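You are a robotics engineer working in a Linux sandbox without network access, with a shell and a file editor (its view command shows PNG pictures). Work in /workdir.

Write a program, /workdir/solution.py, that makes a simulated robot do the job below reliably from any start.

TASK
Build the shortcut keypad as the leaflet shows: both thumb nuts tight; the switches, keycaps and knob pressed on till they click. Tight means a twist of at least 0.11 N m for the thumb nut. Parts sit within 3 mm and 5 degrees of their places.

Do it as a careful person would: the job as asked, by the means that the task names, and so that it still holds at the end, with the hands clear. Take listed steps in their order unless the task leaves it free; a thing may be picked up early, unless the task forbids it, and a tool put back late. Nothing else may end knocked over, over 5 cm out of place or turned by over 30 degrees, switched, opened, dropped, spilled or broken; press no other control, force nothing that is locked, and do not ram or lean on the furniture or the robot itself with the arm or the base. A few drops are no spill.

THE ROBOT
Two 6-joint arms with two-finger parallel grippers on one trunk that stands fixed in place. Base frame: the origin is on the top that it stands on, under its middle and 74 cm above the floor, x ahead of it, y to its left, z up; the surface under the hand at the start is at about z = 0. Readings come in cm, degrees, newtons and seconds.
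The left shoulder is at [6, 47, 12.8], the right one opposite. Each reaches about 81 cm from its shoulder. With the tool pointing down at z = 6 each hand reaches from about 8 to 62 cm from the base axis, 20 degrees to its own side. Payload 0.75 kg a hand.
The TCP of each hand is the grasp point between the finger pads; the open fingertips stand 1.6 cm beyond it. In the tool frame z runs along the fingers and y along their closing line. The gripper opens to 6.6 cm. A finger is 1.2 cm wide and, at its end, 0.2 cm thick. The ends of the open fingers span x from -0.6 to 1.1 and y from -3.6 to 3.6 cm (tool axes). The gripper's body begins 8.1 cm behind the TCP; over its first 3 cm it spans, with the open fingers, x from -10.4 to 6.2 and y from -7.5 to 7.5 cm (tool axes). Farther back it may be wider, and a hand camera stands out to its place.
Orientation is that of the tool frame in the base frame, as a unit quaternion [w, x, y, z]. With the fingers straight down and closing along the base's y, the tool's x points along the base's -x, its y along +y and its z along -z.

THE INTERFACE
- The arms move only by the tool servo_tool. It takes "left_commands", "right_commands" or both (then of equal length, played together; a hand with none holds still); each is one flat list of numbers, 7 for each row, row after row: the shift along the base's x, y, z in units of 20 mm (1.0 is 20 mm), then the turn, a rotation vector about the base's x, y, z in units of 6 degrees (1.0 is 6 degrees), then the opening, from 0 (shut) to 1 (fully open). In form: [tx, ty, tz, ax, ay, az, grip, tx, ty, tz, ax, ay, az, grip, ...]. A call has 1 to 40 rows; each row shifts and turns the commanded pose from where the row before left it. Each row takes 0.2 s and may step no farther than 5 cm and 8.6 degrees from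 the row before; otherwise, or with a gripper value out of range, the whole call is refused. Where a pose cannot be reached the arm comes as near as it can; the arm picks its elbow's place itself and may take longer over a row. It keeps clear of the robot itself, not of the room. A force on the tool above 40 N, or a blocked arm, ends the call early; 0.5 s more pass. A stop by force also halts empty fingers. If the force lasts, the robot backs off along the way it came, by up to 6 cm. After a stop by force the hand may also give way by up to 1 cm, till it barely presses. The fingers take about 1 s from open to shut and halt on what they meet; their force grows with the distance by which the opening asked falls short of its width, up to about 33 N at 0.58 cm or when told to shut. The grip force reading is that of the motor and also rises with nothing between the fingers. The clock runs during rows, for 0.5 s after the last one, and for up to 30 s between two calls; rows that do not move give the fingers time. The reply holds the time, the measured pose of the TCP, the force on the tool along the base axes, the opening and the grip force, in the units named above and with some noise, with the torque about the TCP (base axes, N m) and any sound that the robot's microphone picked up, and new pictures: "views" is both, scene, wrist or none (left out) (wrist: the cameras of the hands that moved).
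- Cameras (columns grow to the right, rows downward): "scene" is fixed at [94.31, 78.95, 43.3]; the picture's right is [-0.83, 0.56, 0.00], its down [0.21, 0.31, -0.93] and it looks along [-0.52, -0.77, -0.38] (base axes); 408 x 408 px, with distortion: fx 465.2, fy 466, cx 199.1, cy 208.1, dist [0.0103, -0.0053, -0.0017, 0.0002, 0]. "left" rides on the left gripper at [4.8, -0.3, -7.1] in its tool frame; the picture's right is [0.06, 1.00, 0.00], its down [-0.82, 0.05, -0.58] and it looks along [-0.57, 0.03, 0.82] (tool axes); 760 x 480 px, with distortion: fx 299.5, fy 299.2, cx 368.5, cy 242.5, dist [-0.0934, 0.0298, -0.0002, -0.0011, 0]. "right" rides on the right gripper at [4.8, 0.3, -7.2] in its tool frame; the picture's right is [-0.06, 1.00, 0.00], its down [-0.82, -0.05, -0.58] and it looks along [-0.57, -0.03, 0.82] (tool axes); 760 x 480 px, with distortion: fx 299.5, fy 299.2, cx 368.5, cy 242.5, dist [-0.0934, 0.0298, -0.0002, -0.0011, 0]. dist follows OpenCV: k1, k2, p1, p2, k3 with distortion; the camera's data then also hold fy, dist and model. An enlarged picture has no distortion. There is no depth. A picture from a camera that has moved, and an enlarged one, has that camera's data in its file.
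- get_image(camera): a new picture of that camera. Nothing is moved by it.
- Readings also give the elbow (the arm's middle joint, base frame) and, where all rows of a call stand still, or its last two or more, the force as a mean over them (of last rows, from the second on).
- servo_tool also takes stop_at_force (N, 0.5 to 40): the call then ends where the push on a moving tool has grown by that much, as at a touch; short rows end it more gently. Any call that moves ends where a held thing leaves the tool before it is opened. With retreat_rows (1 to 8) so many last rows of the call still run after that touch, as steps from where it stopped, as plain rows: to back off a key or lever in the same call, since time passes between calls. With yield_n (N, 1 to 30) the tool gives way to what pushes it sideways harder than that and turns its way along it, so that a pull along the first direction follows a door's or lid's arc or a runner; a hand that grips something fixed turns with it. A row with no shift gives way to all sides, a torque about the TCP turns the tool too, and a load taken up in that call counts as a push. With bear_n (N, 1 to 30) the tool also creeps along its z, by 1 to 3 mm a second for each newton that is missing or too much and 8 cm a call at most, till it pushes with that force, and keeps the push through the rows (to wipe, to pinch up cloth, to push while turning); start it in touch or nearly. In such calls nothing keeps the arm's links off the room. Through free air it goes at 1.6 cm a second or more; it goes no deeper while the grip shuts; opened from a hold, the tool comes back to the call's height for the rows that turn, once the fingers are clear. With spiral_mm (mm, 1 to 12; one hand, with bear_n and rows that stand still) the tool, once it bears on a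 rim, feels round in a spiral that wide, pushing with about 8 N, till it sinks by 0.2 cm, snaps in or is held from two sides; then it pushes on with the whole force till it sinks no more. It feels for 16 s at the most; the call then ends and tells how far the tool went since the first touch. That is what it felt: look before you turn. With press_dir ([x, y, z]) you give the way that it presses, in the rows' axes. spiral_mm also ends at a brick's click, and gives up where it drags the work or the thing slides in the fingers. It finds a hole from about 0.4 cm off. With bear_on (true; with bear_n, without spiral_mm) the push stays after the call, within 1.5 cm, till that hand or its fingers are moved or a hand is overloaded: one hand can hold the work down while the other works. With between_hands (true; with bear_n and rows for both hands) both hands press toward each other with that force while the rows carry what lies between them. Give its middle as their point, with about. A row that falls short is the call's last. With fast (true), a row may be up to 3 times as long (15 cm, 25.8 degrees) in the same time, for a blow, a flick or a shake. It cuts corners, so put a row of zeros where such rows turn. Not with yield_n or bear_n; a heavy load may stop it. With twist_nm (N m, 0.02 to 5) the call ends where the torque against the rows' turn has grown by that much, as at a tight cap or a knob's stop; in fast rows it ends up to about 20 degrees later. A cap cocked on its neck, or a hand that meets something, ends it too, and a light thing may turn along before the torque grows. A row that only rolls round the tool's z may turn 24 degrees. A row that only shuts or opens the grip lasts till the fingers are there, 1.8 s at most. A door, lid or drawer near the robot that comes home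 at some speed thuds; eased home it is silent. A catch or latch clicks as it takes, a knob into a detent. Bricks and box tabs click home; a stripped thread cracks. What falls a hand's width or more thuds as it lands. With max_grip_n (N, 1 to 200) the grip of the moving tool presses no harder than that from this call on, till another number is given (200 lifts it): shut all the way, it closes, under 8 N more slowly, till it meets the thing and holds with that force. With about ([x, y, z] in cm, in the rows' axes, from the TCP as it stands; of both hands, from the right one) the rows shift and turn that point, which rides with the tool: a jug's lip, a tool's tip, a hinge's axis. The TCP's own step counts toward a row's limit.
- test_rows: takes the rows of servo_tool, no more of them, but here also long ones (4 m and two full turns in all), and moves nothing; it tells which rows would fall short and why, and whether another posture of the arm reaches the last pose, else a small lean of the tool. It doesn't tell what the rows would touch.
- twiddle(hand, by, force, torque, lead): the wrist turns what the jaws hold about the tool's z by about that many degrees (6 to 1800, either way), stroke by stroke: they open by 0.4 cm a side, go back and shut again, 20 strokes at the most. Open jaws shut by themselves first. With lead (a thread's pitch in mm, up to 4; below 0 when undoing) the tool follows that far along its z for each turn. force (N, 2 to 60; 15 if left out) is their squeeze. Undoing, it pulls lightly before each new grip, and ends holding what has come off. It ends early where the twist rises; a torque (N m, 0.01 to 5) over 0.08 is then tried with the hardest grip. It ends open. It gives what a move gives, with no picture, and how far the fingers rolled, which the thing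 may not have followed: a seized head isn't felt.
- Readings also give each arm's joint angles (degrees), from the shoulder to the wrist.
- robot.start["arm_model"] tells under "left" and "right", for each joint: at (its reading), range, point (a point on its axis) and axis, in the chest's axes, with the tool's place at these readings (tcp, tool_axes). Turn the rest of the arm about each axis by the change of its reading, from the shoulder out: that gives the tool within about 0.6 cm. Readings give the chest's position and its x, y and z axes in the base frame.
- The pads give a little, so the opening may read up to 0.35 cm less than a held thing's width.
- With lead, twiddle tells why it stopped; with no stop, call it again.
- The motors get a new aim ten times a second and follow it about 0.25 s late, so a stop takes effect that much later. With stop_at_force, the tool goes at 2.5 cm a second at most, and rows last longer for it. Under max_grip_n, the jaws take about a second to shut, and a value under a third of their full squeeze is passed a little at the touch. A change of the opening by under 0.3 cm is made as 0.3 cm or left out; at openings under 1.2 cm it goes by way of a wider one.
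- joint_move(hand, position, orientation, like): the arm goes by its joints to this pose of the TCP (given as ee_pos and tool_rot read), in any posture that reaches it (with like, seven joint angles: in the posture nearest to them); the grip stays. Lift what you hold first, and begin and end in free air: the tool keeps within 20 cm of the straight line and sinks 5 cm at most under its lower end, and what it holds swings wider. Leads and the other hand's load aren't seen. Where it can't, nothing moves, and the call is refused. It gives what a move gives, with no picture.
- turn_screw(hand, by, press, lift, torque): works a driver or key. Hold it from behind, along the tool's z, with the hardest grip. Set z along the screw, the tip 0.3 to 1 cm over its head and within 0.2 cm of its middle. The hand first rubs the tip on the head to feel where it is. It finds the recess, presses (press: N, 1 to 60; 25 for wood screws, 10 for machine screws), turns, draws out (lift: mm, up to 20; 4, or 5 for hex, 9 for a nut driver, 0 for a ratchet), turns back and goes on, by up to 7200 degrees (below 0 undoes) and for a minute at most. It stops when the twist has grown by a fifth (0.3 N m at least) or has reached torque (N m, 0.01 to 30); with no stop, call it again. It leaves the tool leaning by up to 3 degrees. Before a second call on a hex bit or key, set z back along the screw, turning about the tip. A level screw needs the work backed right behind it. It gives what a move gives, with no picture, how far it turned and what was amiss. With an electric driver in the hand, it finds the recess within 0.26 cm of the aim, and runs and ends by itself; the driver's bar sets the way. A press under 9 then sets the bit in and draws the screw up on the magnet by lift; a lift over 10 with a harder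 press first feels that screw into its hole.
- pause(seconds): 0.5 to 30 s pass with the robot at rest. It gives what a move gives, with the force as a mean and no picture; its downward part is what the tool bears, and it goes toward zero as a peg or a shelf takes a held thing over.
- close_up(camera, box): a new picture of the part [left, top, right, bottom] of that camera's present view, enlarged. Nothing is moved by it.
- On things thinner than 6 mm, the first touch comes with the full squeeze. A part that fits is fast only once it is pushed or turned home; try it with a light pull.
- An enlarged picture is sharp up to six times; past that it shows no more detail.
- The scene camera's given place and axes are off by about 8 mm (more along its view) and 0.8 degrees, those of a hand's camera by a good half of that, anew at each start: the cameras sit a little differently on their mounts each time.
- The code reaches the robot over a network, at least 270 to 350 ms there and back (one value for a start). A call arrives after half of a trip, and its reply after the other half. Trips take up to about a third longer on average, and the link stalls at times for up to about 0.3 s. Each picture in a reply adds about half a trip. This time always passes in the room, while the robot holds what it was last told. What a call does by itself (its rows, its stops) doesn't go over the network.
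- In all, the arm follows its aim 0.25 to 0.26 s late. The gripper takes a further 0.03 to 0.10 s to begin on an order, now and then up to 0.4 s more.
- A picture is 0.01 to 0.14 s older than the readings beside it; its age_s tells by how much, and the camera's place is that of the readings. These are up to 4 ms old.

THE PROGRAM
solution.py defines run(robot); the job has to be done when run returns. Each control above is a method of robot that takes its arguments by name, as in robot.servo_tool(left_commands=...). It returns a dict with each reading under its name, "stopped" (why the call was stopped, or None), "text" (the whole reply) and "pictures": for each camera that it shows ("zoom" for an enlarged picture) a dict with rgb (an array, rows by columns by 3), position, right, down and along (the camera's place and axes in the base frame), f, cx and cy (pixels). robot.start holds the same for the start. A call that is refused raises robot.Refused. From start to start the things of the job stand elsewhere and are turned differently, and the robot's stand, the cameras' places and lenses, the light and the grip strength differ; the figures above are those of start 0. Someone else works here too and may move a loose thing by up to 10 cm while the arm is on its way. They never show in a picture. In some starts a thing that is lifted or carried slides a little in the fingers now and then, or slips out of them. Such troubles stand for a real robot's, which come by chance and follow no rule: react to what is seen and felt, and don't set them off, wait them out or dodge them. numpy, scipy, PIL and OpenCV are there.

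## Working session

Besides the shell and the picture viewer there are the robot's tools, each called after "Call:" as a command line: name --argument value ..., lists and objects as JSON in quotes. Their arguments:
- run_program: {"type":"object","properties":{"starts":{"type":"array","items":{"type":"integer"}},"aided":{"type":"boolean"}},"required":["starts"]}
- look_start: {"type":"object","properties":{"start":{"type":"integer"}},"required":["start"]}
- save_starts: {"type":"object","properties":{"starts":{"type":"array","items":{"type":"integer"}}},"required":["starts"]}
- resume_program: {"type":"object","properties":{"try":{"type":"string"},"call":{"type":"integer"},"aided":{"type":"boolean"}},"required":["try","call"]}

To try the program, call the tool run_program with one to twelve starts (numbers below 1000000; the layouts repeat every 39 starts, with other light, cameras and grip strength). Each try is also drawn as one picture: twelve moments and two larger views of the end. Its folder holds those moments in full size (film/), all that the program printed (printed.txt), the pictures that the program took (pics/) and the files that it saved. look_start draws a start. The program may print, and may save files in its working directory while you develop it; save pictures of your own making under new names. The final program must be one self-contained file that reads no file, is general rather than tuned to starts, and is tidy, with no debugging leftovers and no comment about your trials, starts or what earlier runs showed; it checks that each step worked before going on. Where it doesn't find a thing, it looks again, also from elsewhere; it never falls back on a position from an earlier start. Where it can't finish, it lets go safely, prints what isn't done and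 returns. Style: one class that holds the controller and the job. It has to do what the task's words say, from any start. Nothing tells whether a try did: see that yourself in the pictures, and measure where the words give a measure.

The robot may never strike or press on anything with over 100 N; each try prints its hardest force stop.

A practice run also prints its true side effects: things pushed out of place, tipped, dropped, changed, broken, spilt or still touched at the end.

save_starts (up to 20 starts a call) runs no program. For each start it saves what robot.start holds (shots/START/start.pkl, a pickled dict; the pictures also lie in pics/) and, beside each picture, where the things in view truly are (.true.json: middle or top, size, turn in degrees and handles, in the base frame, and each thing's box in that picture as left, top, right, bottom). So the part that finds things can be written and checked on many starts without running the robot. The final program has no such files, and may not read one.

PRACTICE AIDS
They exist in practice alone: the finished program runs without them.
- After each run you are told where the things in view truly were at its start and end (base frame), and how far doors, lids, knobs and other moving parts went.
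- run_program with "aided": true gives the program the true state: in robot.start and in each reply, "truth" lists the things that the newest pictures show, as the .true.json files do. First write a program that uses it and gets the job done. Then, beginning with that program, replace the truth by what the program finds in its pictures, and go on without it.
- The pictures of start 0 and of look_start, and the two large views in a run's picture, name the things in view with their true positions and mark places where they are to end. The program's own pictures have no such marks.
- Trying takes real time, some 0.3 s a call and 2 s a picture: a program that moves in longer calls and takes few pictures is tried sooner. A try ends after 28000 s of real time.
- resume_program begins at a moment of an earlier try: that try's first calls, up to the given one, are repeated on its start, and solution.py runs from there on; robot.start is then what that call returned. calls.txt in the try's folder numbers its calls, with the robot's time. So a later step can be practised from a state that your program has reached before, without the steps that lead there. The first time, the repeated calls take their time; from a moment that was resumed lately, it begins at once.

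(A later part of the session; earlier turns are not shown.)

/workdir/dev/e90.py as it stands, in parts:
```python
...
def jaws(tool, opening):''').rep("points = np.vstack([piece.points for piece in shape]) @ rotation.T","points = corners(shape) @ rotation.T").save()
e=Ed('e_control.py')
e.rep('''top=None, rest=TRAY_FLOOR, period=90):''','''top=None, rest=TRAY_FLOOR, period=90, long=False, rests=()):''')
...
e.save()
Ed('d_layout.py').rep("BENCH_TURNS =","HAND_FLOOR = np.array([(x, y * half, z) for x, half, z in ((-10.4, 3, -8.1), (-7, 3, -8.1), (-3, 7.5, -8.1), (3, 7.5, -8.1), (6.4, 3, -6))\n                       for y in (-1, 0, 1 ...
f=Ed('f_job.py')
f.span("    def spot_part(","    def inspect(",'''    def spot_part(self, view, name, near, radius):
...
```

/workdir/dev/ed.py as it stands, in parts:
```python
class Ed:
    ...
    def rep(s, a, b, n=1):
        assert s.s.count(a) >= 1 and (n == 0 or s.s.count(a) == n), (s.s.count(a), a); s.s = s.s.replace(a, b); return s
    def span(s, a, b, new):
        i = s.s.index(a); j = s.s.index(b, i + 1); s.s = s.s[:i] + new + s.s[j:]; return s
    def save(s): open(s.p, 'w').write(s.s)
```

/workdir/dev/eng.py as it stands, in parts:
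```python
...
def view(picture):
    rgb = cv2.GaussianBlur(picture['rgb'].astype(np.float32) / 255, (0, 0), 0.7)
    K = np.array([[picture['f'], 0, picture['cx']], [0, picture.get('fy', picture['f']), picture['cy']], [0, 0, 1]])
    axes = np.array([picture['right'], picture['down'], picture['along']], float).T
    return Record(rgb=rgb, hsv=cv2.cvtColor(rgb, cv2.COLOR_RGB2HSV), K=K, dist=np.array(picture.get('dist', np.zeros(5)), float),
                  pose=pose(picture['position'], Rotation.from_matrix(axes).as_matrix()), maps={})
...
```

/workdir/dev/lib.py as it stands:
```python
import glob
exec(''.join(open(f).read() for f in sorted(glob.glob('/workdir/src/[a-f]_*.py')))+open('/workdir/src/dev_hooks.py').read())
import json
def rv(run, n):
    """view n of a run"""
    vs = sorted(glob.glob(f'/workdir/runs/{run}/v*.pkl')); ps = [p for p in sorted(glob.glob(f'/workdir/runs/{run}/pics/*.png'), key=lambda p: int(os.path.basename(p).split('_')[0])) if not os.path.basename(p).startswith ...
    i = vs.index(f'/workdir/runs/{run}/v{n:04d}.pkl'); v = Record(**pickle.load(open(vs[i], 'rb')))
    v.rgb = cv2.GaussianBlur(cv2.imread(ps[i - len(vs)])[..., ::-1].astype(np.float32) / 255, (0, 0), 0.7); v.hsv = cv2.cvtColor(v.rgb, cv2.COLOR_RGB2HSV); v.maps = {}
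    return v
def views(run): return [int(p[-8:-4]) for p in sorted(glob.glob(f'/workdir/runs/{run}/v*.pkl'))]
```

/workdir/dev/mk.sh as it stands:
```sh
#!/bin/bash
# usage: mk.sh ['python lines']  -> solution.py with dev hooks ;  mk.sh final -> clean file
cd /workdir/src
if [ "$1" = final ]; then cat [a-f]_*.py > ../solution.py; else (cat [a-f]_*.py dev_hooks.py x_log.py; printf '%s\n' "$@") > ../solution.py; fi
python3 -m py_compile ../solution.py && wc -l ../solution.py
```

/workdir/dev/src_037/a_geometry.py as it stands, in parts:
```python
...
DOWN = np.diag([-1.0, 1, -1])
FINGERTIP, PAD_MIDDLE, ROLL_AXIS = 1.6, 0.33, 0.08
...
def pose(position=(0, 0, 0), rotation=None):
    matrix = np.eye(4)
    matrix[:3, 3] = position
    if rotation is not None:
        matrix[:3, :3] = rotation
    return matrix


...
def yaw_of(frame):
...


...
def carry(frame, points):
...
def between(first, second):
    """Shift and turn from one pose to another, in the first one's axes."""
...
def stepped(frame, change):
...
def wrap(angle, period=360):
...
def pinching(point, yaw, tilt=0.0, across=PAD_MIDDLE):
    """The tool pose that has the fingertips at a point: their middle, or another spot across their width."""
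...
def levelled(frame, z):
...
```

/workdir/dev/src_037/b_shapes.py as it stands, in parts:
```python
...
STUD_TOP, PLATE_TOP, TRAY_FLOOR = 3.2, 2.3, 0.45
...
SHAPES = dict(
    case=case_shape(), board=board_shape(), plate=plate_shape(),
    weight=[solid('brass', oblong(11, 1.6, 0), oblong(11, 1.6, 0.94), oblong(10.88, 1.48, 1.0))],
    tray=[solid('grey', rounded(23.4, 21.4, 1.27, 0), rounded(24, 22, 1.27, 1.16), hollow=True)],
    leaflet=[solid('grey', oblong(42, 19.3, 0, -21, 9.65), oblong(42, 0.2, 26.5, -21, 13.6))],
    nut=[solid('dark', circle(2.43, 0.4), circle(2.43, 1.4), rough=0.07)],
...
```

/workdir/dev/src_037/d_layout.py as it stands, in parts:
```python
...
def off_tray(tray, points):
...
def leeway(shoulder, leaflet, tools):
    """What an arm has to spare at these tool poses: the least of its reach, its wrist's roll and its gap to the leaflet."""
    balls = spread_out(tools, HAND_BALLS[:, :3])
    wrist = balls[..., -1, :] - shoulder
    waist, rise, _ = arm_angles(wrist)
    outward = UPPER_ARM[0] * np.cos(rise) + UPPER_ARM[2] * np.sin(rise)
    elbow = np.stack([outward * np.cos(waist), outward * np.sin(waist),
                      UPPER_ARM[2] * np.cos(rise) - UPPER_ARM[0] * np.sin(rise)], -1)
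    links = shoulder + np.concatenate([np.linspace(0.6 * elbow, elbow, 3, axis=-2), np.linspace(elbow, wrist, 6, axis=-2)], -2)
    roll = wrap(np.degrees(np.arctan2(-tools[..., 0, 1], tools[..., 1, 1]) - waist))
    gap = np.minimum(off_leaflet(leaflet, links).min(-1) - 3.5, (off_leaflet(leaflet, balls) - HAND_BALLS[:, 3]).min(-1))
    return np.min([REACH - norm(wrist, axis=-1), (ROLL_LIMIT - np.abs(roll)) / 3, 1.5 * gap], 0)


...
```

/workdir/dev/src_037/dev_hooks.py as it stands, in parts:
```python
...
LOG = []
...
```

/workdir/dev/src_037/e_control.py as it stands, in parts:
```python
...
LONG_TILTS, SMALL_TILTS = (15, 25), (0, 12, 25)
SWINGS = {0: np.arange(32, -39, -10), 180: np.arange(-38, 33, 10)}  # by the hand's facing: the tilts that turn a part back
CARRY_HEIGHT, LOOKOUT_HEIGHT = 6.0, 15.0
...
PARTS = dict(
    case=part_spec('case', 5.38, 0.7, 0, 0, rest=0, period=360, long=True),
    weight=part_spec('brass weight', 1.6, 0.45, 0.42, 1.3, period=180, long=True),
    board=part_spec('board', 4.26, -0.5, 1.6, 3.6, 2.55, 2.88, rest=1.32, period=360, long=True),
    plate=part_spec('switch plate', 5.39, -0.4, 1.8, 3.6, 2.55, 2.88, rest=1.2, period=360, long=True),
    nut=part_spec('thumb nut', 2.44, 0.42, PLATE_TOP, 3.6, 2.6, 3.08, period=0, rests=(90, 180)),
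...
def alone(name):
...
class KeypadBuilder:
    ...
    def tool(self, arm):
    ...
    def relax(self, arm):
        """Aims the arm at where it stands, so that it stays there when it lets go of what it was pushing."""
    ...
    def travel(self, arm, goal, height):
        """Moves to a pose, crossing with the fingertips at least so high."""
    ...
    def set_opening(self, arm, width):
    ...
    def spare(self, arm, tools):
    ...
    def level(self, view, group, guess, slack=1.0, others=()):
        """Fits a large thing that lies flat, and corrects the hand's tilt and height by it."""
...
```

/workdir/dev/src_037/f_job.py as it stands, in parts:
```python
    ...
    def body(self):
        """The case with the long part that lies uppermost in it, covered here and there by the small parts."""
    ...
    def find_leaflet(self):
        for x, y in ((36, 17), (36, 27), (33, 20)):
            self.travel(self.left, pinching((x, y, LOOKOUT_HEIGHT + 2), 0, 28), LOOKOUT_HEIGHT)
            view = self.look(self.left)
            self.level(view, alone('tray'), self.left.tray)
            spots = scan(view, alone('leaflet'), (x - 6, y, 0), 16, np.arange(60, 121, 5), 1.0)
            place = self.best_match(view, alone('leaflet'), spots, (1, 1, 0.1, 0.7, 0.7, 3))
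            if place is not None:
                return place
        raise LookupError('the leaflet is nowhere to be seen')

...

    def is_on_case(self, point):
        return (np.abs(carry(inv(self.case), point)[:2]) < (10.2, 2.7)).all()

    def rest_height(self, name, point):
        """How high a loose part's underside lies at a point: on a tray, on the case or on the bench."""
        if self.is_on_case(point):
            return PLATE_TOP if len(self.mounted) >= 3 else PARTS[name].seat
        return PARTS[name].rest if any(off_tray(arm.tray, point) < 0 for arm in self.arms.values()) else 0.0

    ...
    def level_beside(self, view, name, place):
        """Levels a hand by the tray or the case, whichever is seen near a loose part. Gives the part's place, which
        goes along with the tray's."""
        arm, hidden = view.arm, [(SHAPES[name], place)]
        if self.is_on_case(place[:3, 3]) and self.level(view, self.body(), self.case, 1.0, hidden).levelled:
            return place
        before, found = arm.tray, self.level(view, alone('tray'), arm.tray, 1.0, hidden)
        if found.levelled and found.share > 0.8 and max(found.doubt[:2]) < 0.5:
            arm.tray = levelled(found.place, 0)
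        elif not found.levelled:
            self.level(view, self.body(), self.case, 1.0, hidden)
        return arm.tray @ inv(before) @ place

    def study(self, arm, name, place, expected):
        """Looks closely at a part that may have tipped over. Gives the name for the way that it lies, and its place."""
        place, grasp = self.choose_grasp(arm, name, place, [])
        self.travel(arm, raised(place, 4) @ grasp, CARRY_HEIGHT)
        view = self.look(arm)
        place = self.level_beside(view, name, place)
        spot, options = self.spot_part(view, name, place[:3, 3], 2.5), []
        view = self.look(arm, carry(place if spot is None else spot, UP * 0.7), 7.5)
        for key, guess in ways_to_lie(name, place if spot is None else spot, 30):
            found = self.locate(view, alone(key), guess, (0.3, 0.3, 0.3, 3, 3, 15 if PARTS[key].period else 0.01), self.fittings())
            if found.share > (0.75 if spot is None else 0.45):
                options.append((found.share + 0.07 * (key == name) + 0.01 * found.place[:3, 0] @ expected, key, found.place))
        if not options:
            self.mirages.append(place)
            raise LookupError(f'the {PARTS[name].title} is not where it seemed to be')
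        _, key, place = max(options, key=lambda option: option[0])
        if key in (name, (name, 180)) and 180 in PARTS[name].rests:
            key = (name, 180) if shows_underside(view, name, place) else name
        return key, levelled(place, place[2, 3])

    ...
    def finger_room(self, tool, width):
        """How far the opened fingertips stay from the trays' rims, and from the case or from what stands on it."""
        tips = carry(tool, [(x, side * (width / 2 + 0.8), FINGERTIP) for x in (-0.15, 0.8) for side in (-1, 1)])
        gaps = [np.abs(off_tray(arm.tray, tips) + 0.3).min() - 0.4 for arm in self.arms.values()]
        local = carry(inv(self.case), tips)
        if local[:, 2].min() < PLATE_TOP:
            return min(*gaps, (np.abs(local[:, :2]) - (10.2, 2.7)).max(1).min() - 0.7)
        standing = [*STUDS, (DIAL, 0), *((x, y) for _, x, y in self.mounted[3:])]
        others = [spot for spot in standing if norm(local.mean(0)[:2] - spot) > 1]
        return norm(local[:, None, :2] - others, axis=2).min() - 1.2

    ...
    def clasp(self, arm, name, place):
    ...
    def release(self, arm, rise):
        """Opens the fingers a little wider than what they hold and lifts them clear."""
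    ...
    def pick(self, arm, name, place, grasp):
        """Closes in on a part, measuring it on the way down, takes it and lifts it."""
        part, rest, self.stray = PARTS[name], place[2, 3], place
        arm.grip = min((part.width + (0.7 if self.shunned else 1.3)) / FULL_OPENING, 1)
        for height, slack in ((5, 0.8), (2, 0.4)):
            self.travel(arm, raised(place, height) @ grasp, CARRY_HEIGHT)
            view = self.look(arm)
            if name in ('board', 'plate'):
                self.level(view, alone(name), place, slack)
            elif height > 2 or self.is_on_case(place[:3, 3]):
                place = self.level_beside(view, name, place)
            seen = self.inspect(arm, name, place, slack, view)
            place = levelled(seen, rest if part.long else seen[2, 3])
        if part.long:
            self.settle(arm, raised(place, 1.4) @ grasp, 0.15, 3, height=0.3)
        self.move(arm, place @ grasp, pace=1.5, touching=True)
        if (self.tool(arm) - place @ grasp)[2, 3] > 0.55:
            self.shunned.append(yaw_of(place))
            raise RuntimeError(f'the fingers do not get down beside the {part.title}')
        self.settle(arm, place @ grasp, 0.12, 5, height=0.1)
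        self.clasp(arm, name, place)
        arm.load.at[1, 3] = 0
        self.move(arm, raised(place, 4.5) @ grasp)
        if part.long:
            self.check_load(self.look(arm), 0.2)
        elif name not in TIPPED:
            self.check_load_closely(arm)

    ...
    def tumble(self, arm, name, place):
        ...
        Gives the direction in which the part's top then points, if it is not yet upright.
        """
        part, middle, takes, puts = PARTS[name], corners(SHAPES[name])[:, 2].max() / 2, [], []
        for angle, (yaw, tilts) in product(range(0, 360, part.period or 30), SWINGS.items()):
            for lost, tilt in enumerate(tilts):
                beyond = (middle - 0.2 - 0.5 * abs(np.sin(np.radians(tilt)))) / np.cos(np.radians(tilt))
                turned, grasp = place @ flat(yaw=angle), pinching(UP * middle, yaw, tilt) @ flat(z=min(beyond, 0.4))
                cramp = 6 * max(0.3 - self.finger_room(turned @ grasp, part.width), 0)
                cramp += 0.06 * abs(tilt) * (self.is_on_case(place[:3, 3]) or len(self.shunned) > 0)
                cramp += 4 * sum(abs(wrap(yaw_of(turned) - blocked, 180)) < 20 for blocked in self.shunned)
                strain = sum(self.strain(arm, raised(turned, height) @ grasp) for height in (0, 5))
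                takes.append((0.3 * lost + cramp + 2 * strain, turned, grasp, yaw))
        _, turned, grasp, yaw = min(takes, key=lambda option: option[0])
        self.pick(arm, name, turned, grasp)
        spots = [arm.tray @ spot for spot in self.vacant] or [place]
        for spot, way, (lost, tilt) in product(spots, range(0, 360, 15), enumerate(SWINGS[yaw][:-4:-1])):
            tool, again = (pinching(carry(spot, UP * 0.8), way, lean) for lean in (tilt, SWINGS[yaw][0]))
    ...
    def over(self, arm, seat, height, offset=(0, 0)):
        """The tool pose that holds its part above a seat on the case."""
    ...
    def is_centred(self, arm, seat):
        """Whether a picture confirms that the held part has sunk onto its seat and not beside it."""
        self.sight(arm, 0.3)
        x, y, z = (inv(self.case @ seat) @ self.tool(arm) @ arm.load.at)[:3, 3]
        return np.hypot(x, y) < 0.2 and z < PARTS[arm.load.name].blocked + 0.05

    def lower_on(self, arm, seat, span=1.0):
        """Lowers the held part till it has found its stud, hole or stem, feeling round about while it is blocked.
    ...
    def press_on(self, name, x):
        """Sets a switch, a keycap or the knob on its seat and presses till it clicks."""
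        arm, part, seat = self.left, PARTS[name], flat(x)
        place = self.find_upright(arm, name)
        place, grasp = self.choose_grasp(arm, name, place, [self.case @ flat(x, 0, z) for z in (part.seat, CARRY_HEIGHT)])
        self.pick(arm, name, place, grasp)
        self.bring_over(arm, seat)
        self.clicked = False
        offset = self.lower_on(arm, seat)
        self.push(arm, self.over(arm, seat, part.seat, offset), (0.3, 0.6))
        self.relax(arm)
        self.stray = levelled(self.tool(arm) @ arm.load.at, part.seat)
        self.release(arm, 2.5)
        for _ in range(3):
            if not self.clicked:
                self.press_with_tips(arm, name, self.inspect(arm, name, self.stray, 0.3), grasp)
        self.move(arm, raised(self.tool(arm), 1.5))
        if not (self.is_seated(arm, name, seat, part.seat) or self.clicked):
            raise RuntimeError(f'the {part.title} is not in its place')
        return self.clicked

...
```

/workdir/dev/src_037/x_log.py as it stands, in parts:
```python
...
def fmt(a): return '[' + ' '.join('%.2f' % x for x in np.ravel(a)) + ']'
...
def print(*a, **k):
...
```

```bash
cd /workdir/dev; (OMP_NUM_THREADS=1 python3 plan5.py x $(seq 0 19) > /tmp/base_a.txt 2>&1 &) ; (OMP_NUM_THREADS=1 python3 plan5.py x $(seq 20 38) > /tmp/base_b.txt 2>&1 &); sleep 20
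cat > e91.py <<'EOF'
from ed import Ed
Ed('d_layout.py').rep('''    roll = wrap(np.degrees(np.arctan2(-tools''','''    hinge = 1.8 * np.stack([-np.sin(waist), np.cos(waist), 0 * waist], -1)  # the forearm is wider next to the elbow
    links = np.concatenate([links, shoulder + np.stack([0.9 * elbow + 0.1 * wrist + side * hinge for side in (-1, 1)], -2)], -2)
    roll = wrap(np.degrees(np.arctan2(-tools''').save()
Ed('e_control.py').rep("SWINGS = {0: np.arange(32, -39, -10), 180: np.arange(-38, 33, 10)}  # by the hand's facing: the tilts that turn a part back",
 "SWING = (38, 32, 22, 12, 2, -8, -18, -28, -38)\nSWINGS = {0: SWING, 180: SWING[::-1]}  # by the hand's facing: the tilts that turn a part back").save()
f=Ed('f_job.py')
f.rep('''        for x, y in ((36, 17), (36, 27), (33, 20)):
            self.travel(self.left, pinching((x, y, LOOKOUT_HEIGHT + 2), 0, 28), LOOKOUT_HEIGHT)
''','''        for x, y, z in ((36, 17, 17), (36, 27, 17), (42, 17, 13), (33, 20, 17), (42, 27, 15)):
            self.travel(self.left, pinching((x, y, z), 0, 28), z)
''')
f.span('    def is_on_case(self, point):','    def rest_height','''    def off_case(self, point):
        return (np.abs(carry(inv(self.case), point)[:2]) - (10.2, 2.7)).max()

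''')
f.rep('if self.is_on_case(point):','if self.off_case(point) < 0:')
f.span('        arm, hidden = view.arm, [(SHAPES[name], place)]','    def study','''        arm, hidden = view.arm, [(SHAPES[name], place)]
        by_case = self.off_case(place[:3, 3]) < off_tray(arm.tray, place[:3, 3])
        if by_case and self.level(view, self.body(), self.case, 1.0, hidden).levelled:
            return place
        before, found = arm.tray, self.level(view, alone('tray'), arm.tray, 1.0, hidden)
        if found.levelled and found.share > 0.8 and max(found.doubt[:2]) < 0.5:
            arm.tray = levelled(found.place, 0)
        elif not (found.levelled or by_case):
            self.level(view, self.body(), self.case, 1.0, hidden)
        return arm.tray @ inv(before) @ place

''')
f.rep('elif height > 2 or self.is_on_case(place[:3, 3]):','elif height > 2 or self.off_case(place[:3, 3]) < 0:')
f.rep('(self.is_on_case(place[:3, 3]) or len(self.shunned) > 0)','(self.off_case(place[:3, 3]) < 0 or len(self.shunned) > 0)')
f.span('        """How far the opened fingertips stay','        standing = ','''        """How far the opened fingers stay from the trays' rims, and from the case or from what stands on it."""
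        blades = carry(tool, [(x, side * (width / 2 + 0.8 + 0.45 * up), FINGERTIP - up)
                              for up in (0, 0.8, 1.6, 2.4) for x in (-0.15 - 0.37 * up, 0.8 + 0.2 * up) for side in (-1, 1)])
        gaps = [np.maximum(np.abs(off_tray(arm.tray, blades) + 0.3) - 0.4, blades[:, 2] - 1.1).min() for arm in self.arms.values()]
        local = carry(inv(self.case), blades)
        if local[:, 2].min() < PLATE_TOP:
            return min(*gaps, (np.abs(local) - (10.2, 2.7, PLATE_TOP)).max(1).min() - 0.2)
        local = local[:4]
''')
f.rep('''        self.clasp(arm, name, place)
        arm.load.at[1, 3] = 0
''','''        self.clasp(arm, name, place)
        arm.load.at[1, 3], self.shunned = 0, []
''')
f.rep('''        self.lower_on(arm, seat)
        self.release(arm, 4)''','''        self.lower_on(arm, seat)
        self.relax(arm)
        self.release(arm, 4)''')
f.rep('z < PARTS[arm.load.name].blocked + 0.05','z < PARTS[arm.load.name].blocked - 0.03')
f.save()
EOF
python3 e91.py; grep -n is_on_case ../src/*.py; sleep 200; cat /tmp/base_?.txt
```

```text
 0 | l3:19 sp2.2,2.2 g1.6 c3.0 | c3.5 l300 | l3:16 sp2.9,2.9 g2.5 c3.2 l260 | c3.5 4s
 1 | c3.0 | c3.0 l300 | l3:23 sp3.9,3.9 g2.1 c3.4 r300 | c3.1 2s
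 2 | r3:25 sp2.8,2.8 g2.5 c3.0 | c3.5 l300 | c2.3 r300@-1.8 | l0:11 sp3.1,2.1 g1.8 c2.9 4s
 3 | c2.9 | r3:35 sp6.6,2.1 g1.9 c3.0 l260 | c2.9 r220 | c2.9 3s
 4 | c3.2 | r3:23 sp7.4,3.4 g2.5 c3.2 l260 | c3.0 r250@0.6 | l0^:60 sp2.9,2.4 g-9.7 c3.4 5s
 5 | l3:25 sp4.4,3.3 g2.6 c3.0 | c3.5 l300 | c3.4 r300 | l0:2 sp6.1,5.4 g2.6 c3.1 5s
 6 | r7:26 sp1.2,1.2 g3.1 c3.1 | c2.8 l300 | l3:5 sp4.0,2.7 g2.5 c2.9 r250@0.6 | l0:14 sp1.6,1.6 g1.2 c2.8 7s
 7 | c2.4 | r3:27 sp7.2,2.7 g2.0 c3.5 l240 | c3.4 r240 | c3.0 2s
 8 | c2.7 | r3:29 sp6.3,2.7 g1.8 c3.5 l240 | c3.4 r240 | c2.7 3s
 9 | l8:31 sp3.5,3.2 g2.7 c3.5 | c3.5 l300 | c2.9 r300@-1.8 | l0:11 sp3.7,3.7 g3.1 c3.1 5s
10 | l3:24 sp6.5,5.4 g1.9 c3.2 | c3.5 l300 | l3:6 sp5.4,2.7 g2.5 c3.3 r240 | c2.6 4s
11 | r3:25 sp3.0,3.0 g2.5 c3.0 | c3.5 l300 | c2.8 r300@-1.8 | l0:11 sp3.3,3.3 g2.4 c3.1 4s
12 | l5:26 sp1.3,1.3 g1.8 c2.4 | c3.5 l300 | c2.5 r300 | l0:6 sp6.7,4.0 g1.9 c2.9 5s
13 | c3.2 | r3:25 sp5.4,4.1 g2.2 c3.2 l300 | c3.0 r300@0.6 | l0^:61 sp2.6,2.4 g-9.9 c1.5 8s
14 | r5:25 sp1.9,1.9 g2.5 c3.5 | c3.5 l300 | c2.9 r300@-1.8 | l0^:62 sp2.5,2.0 g-9.8 c2.0 8s
15 | l3:21 sp4.1,4.1 g2.5 c2.6 | c3.5 l300 | c3.4 r300 | c2.3 2s
16 | r3:4 sp4.2,4.2 g4.0 c3.2 | r3:22 sp7.2,2.1 g1.7 c2.6 l250 | c1.4 r230@-1.8 | l0^:54 sp2.1,2.1 g-9.9 c3.0 10s
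17 | l3:24 sp2.9,2.4 g2.3 c3.2 | c3.5 l300 | c2.7 r300@-4.2 | l0:7 sp5.2,2.1 g2.0 c2.8 5s
18 | l3:29 sp1.2,1.2 g2.1 c3.1 | c3.5 l300 | c3.4 r300 | c3.1 2s
19 | r3:27 sp5.0,4.5 g2.3 c3.0 | c2.9 l300 | r3:6 sp5.4,2.7 g2.5 c3.0 r250@3.0 | r8:20 sp2.7,1.7 g1.0 c2.8 7s
20 | r3:23 sp4.5,4.5 g2.4 c3.1 | c3.1 l300 | l3:5 sp4.2,2.7 g2.5 c2.9 r250@-1.8 | l0^:54 sp2.7,2.7 g-8.9 c3.5 6s
21 | r3:16 sp4.1,4.1 g2.7 c3.5 | c2.8 l300 | c3.0 r300@0.6 | l0:18 sp2.5,2.1 g1.8 c2.9 5s
22 | r3:28 sp5.0,3.9 g2.3 c3.2 | c3.5 l300 | c2.8 r300@-4.2 | l0:8 sp5.1,5.1 g2.8 c3.1 5s
23 | r3:22 sp5.6,5.6 g2.1 c3.5 | c3.5 l300 | c2.9 r300@-1.8 | l0:9 sp4.0,3.4 g1.8 c3.1 5s
24 | c3.2 | r3:29 sp6.7,2.7 g2.0 c3.5 l240 | c3.4 r250 | c3.0 2s
25 | l3:22 sp7.2,4.7 g2.3 c3.0 | c3.5 l300 | c2.2 r300@-4.2 | l0:9 sp3.5,3.4 g2.3 c3.1 4s
26 | r3:24 sp3.7,3.1 g2.6 c3.2 | c3.5 l300 | l3:15 sp5.3,2.7 g2.5 c3.0 l230 | c3.5 4s
27 | l3:30 sp2.0,2.0 g2.5 c3.0 | c3.5 l300 | c3.4 r300 | c3.1 2s
28 | l3:22 sp4.0,4.0 g1.2 c1.5 | c3.5 l300 | c2.8 r240 | l0:3 sp5.6,4.7 g2.0 c3.0 6s
29 | r8:26 sp1.3,1.3 g2.3 c2.8 | c3.5 l300 | c3.4 r300 | c3.0 2s
30 | r3:25 sp2.6,2.6 g2.1 c3.5 | c3.5 l300 | c2.8 r300@-1.8 | l0:14 sp3.4,2.9 g2.0 c3.1 5s
31 | c2.4 | r8:36 sp7.6,0.0 g1.6 c3.5 l230 | c2.5 l220 | c3.2 2s
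32 | l7:24 sp2.4,2.4 g2.6 c2.9 | c3.5 l300 | c3.4 r270 | c2.3 2s
33 | r3:28 sp6.0,3.2 g2.1 c2.6 | c3.5 l300 | c3.4 r300 | c2.9 2s
34 | l3:30 sp2.4,2.4 g1.9 c3.1 | c3.5 l300 | c3.4 r300 | c3.0 2s
35 | r3:19 sp3.1,3.1 g2.2 c3.1 | c2.5 l300 | l3:24 sp1.9,1.8 g1.8 c3.5 l300 | c2.7 4s
36 | r3:23 sp4.6,4.6 g2.1 c3.5 | c3.5 l300 | c2.8 r300@-1.8 | l0:13 sp3.4,2.7 g2.0 c3.0 5s
37 | r3:20 sp4.9,4.3 g2.4 c3.2 | c3.5 l300 | c2.8 r300@-1.8 | l0:13 sp3.4,2.7 g1.8 c3.1 5s
38 | c3.2 | r3:25 sp5.7,4.1 g2.2 c3.0 l300 | c3.0 r300@0.6 | l0:15 sp2.7,2.1 g1.4 c2.9 4s
```

```bash
cd /workdir/dev; (OMP_NUM_THREADS=1 python3 plan5.py x $(seq 0 19) > /tmp/new_a.txt 2>&1 &) ; OMP_NUM_THREADS=1 python3 plan5.py x $(seq 20 38) > /tmp/new_b.txt 2>&1; sleep 15; diff <(cat /tmp/base_?.txt | sed 's/ [0-9]*s$//') <(cat /tmp/new_?.txt | sed 's/ [0-9]*s$//') | grep '^>'
```

```text
>  5 | l3:23 sp4.4,3.3 g2.0 c3.2 | c3.5 l300 | c2.8 r300@-4.2 | l0:9 sp3.9,2.1 g2.0 c2.9
> 10 | l3:24 sp6.5,4.6 g1.9 c3.2 | c3.5 l300 | l3:6 sp4.6,2.7 g2.5 c3.3 r240 | c2.6
> 11 | r3:24 sp3.0,3.0 g2.5 c3.2 | c3.4 l300 | c2.5 r300@-1.8 | l0:11 sp3.1,3.1 g2.4 c3.1
> 14 | r5:29 sp1.9,1.9 g2.5 c3.0 | c3.5 l300 | c2.8 r300@-1.8 | l0^:61 sp1.3,1.3 g-9.8 c2.0
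> 17 | l3:23 sp2.9,2.4 g2.3 c3.2 | c3.5 l300 | c2.5 r300@-4.2 | l0:7 sp3.2,3.2 g1.7 c2.9
> 27 | l3:30 sp2.0,2.0 g2.5 c3.0 | c3.5 l300 | c3.4 r300 | c2.8
> 28 | l3:22 sp4.0,4.0 g1.2 c1.5 | c3.5 l300 | c2.7 r240 | l0:4 sp5.0,4.7 g2.0 c3.0
> 29 | r8:26 sp1.3,1.3 g2.3 c3.2 | c3.5 l300 | c2.7 r300@-4.2 | l0:6 sp3.5,3.4 g2.1 c3.1
> 33 | r3:19 sp6.0,5.5 g2.5 c3.5 | c2.9 l300 | c3.0 r300@0.6 | l0:11 sp2.6,2.6 g2.0 c3.1
> 34 | l3:31 sp2.4,2.4 g1.9 c3.0 | c3.5 l300 | c3.4 r300 | c2.3
> 35 | r3:19 sp3.1,2.0 g2.2 c3.0 | c2.5 l300 | l3:24 sp1.9,1.8 g1.8 c3.5 l300 | c2.7
> 38 | c3.2 | r3:28 sp5.7,4.1 g2.2 c3.5 l300 | c2.8 r300@-1.8 | l0:12 sp3.4,2.1 g1.4 c2.9
```

```bash
cd /workdir; cat src/old/x_flip.py
```

```text
FLIP = []
_mount = KeypadBuilder.mount
def mount2(b, name, x, y):
    if len(b.mounted) == 0:
        k = int(round(KNOWN['keypad case'][0]['centre'][0] * 10)) % 9
        FLIP[:] = {0: ['red'], 1: ['switch'], 2: ['knob']}.get(k, []); print('flip', FLIP)
    if name in FLIP:
        FLIP.clear(); arm = b.left; b.stray, b.stray_seen, b.mirages, b.shunned = None, False, [], []
        try:
            place = b.find_part(arm, name); b.vacant.append(inv(arm.tray) @ place); b.upset.add(name)
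            e = b.tumble(arm, name, place)
            key, place = b.study(arm, name, b.find_part(arm, name), e)
            b.tumble(arm, key, place @ flat(yaw=180))
        except SETBACKS as s:
            print('flip failed', s); b.recover()
        print('flipped at', len(LOG))
    _mount(b, name, x, y)
KeypadBuilder.mount = mount2
```

```bash
cd /workdir; cat > src/old/x_drop.py <<'EOF'
_bring = KeypadBuilder.bring_over
DROPPED = set(); RNG = []
def bring2(b, arm, seat):
    if not RNG: RNG.append(np.random.default_rng(int(abs(b.leaflet[0, 3]) * 1e4)))
    rng, name, n = RNG[0], arm.load.name, len(b.mounted)
    if n not in DROPPED:
        DROPPED.add(n)
        if rng.random() < dict(nut=.12, switch=.1, knob=.35).get(name, .3):
            a, z = b.tool(arm), b.over(arm, seat, CARRY_HEIGHT)
            f = rng.uniform(.1, 1); p = stepped(a, between(a, z) * f)
            p = pinching(np.r_[p[:2, 3], 6.5], yaw_of(p @ pose(rotation=DOWN)), rng.uniform(15, 35))
            if b.spare(arm, p) > 1:
                b.travel(arm, p, CARRY_HEIGHT)
                print('DROP', name, len(LOG), fmt(p[:3, 3]))
                b.set_opening(arm, PARTS[name].width + .8)
    _bring(b, arm, seat)
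KeypadBuilder.bring_over = bring2
EOF
dev/mk.sh "$(cat src/old/x_drop.py)"
```

```text
1843 ../solution.py
```

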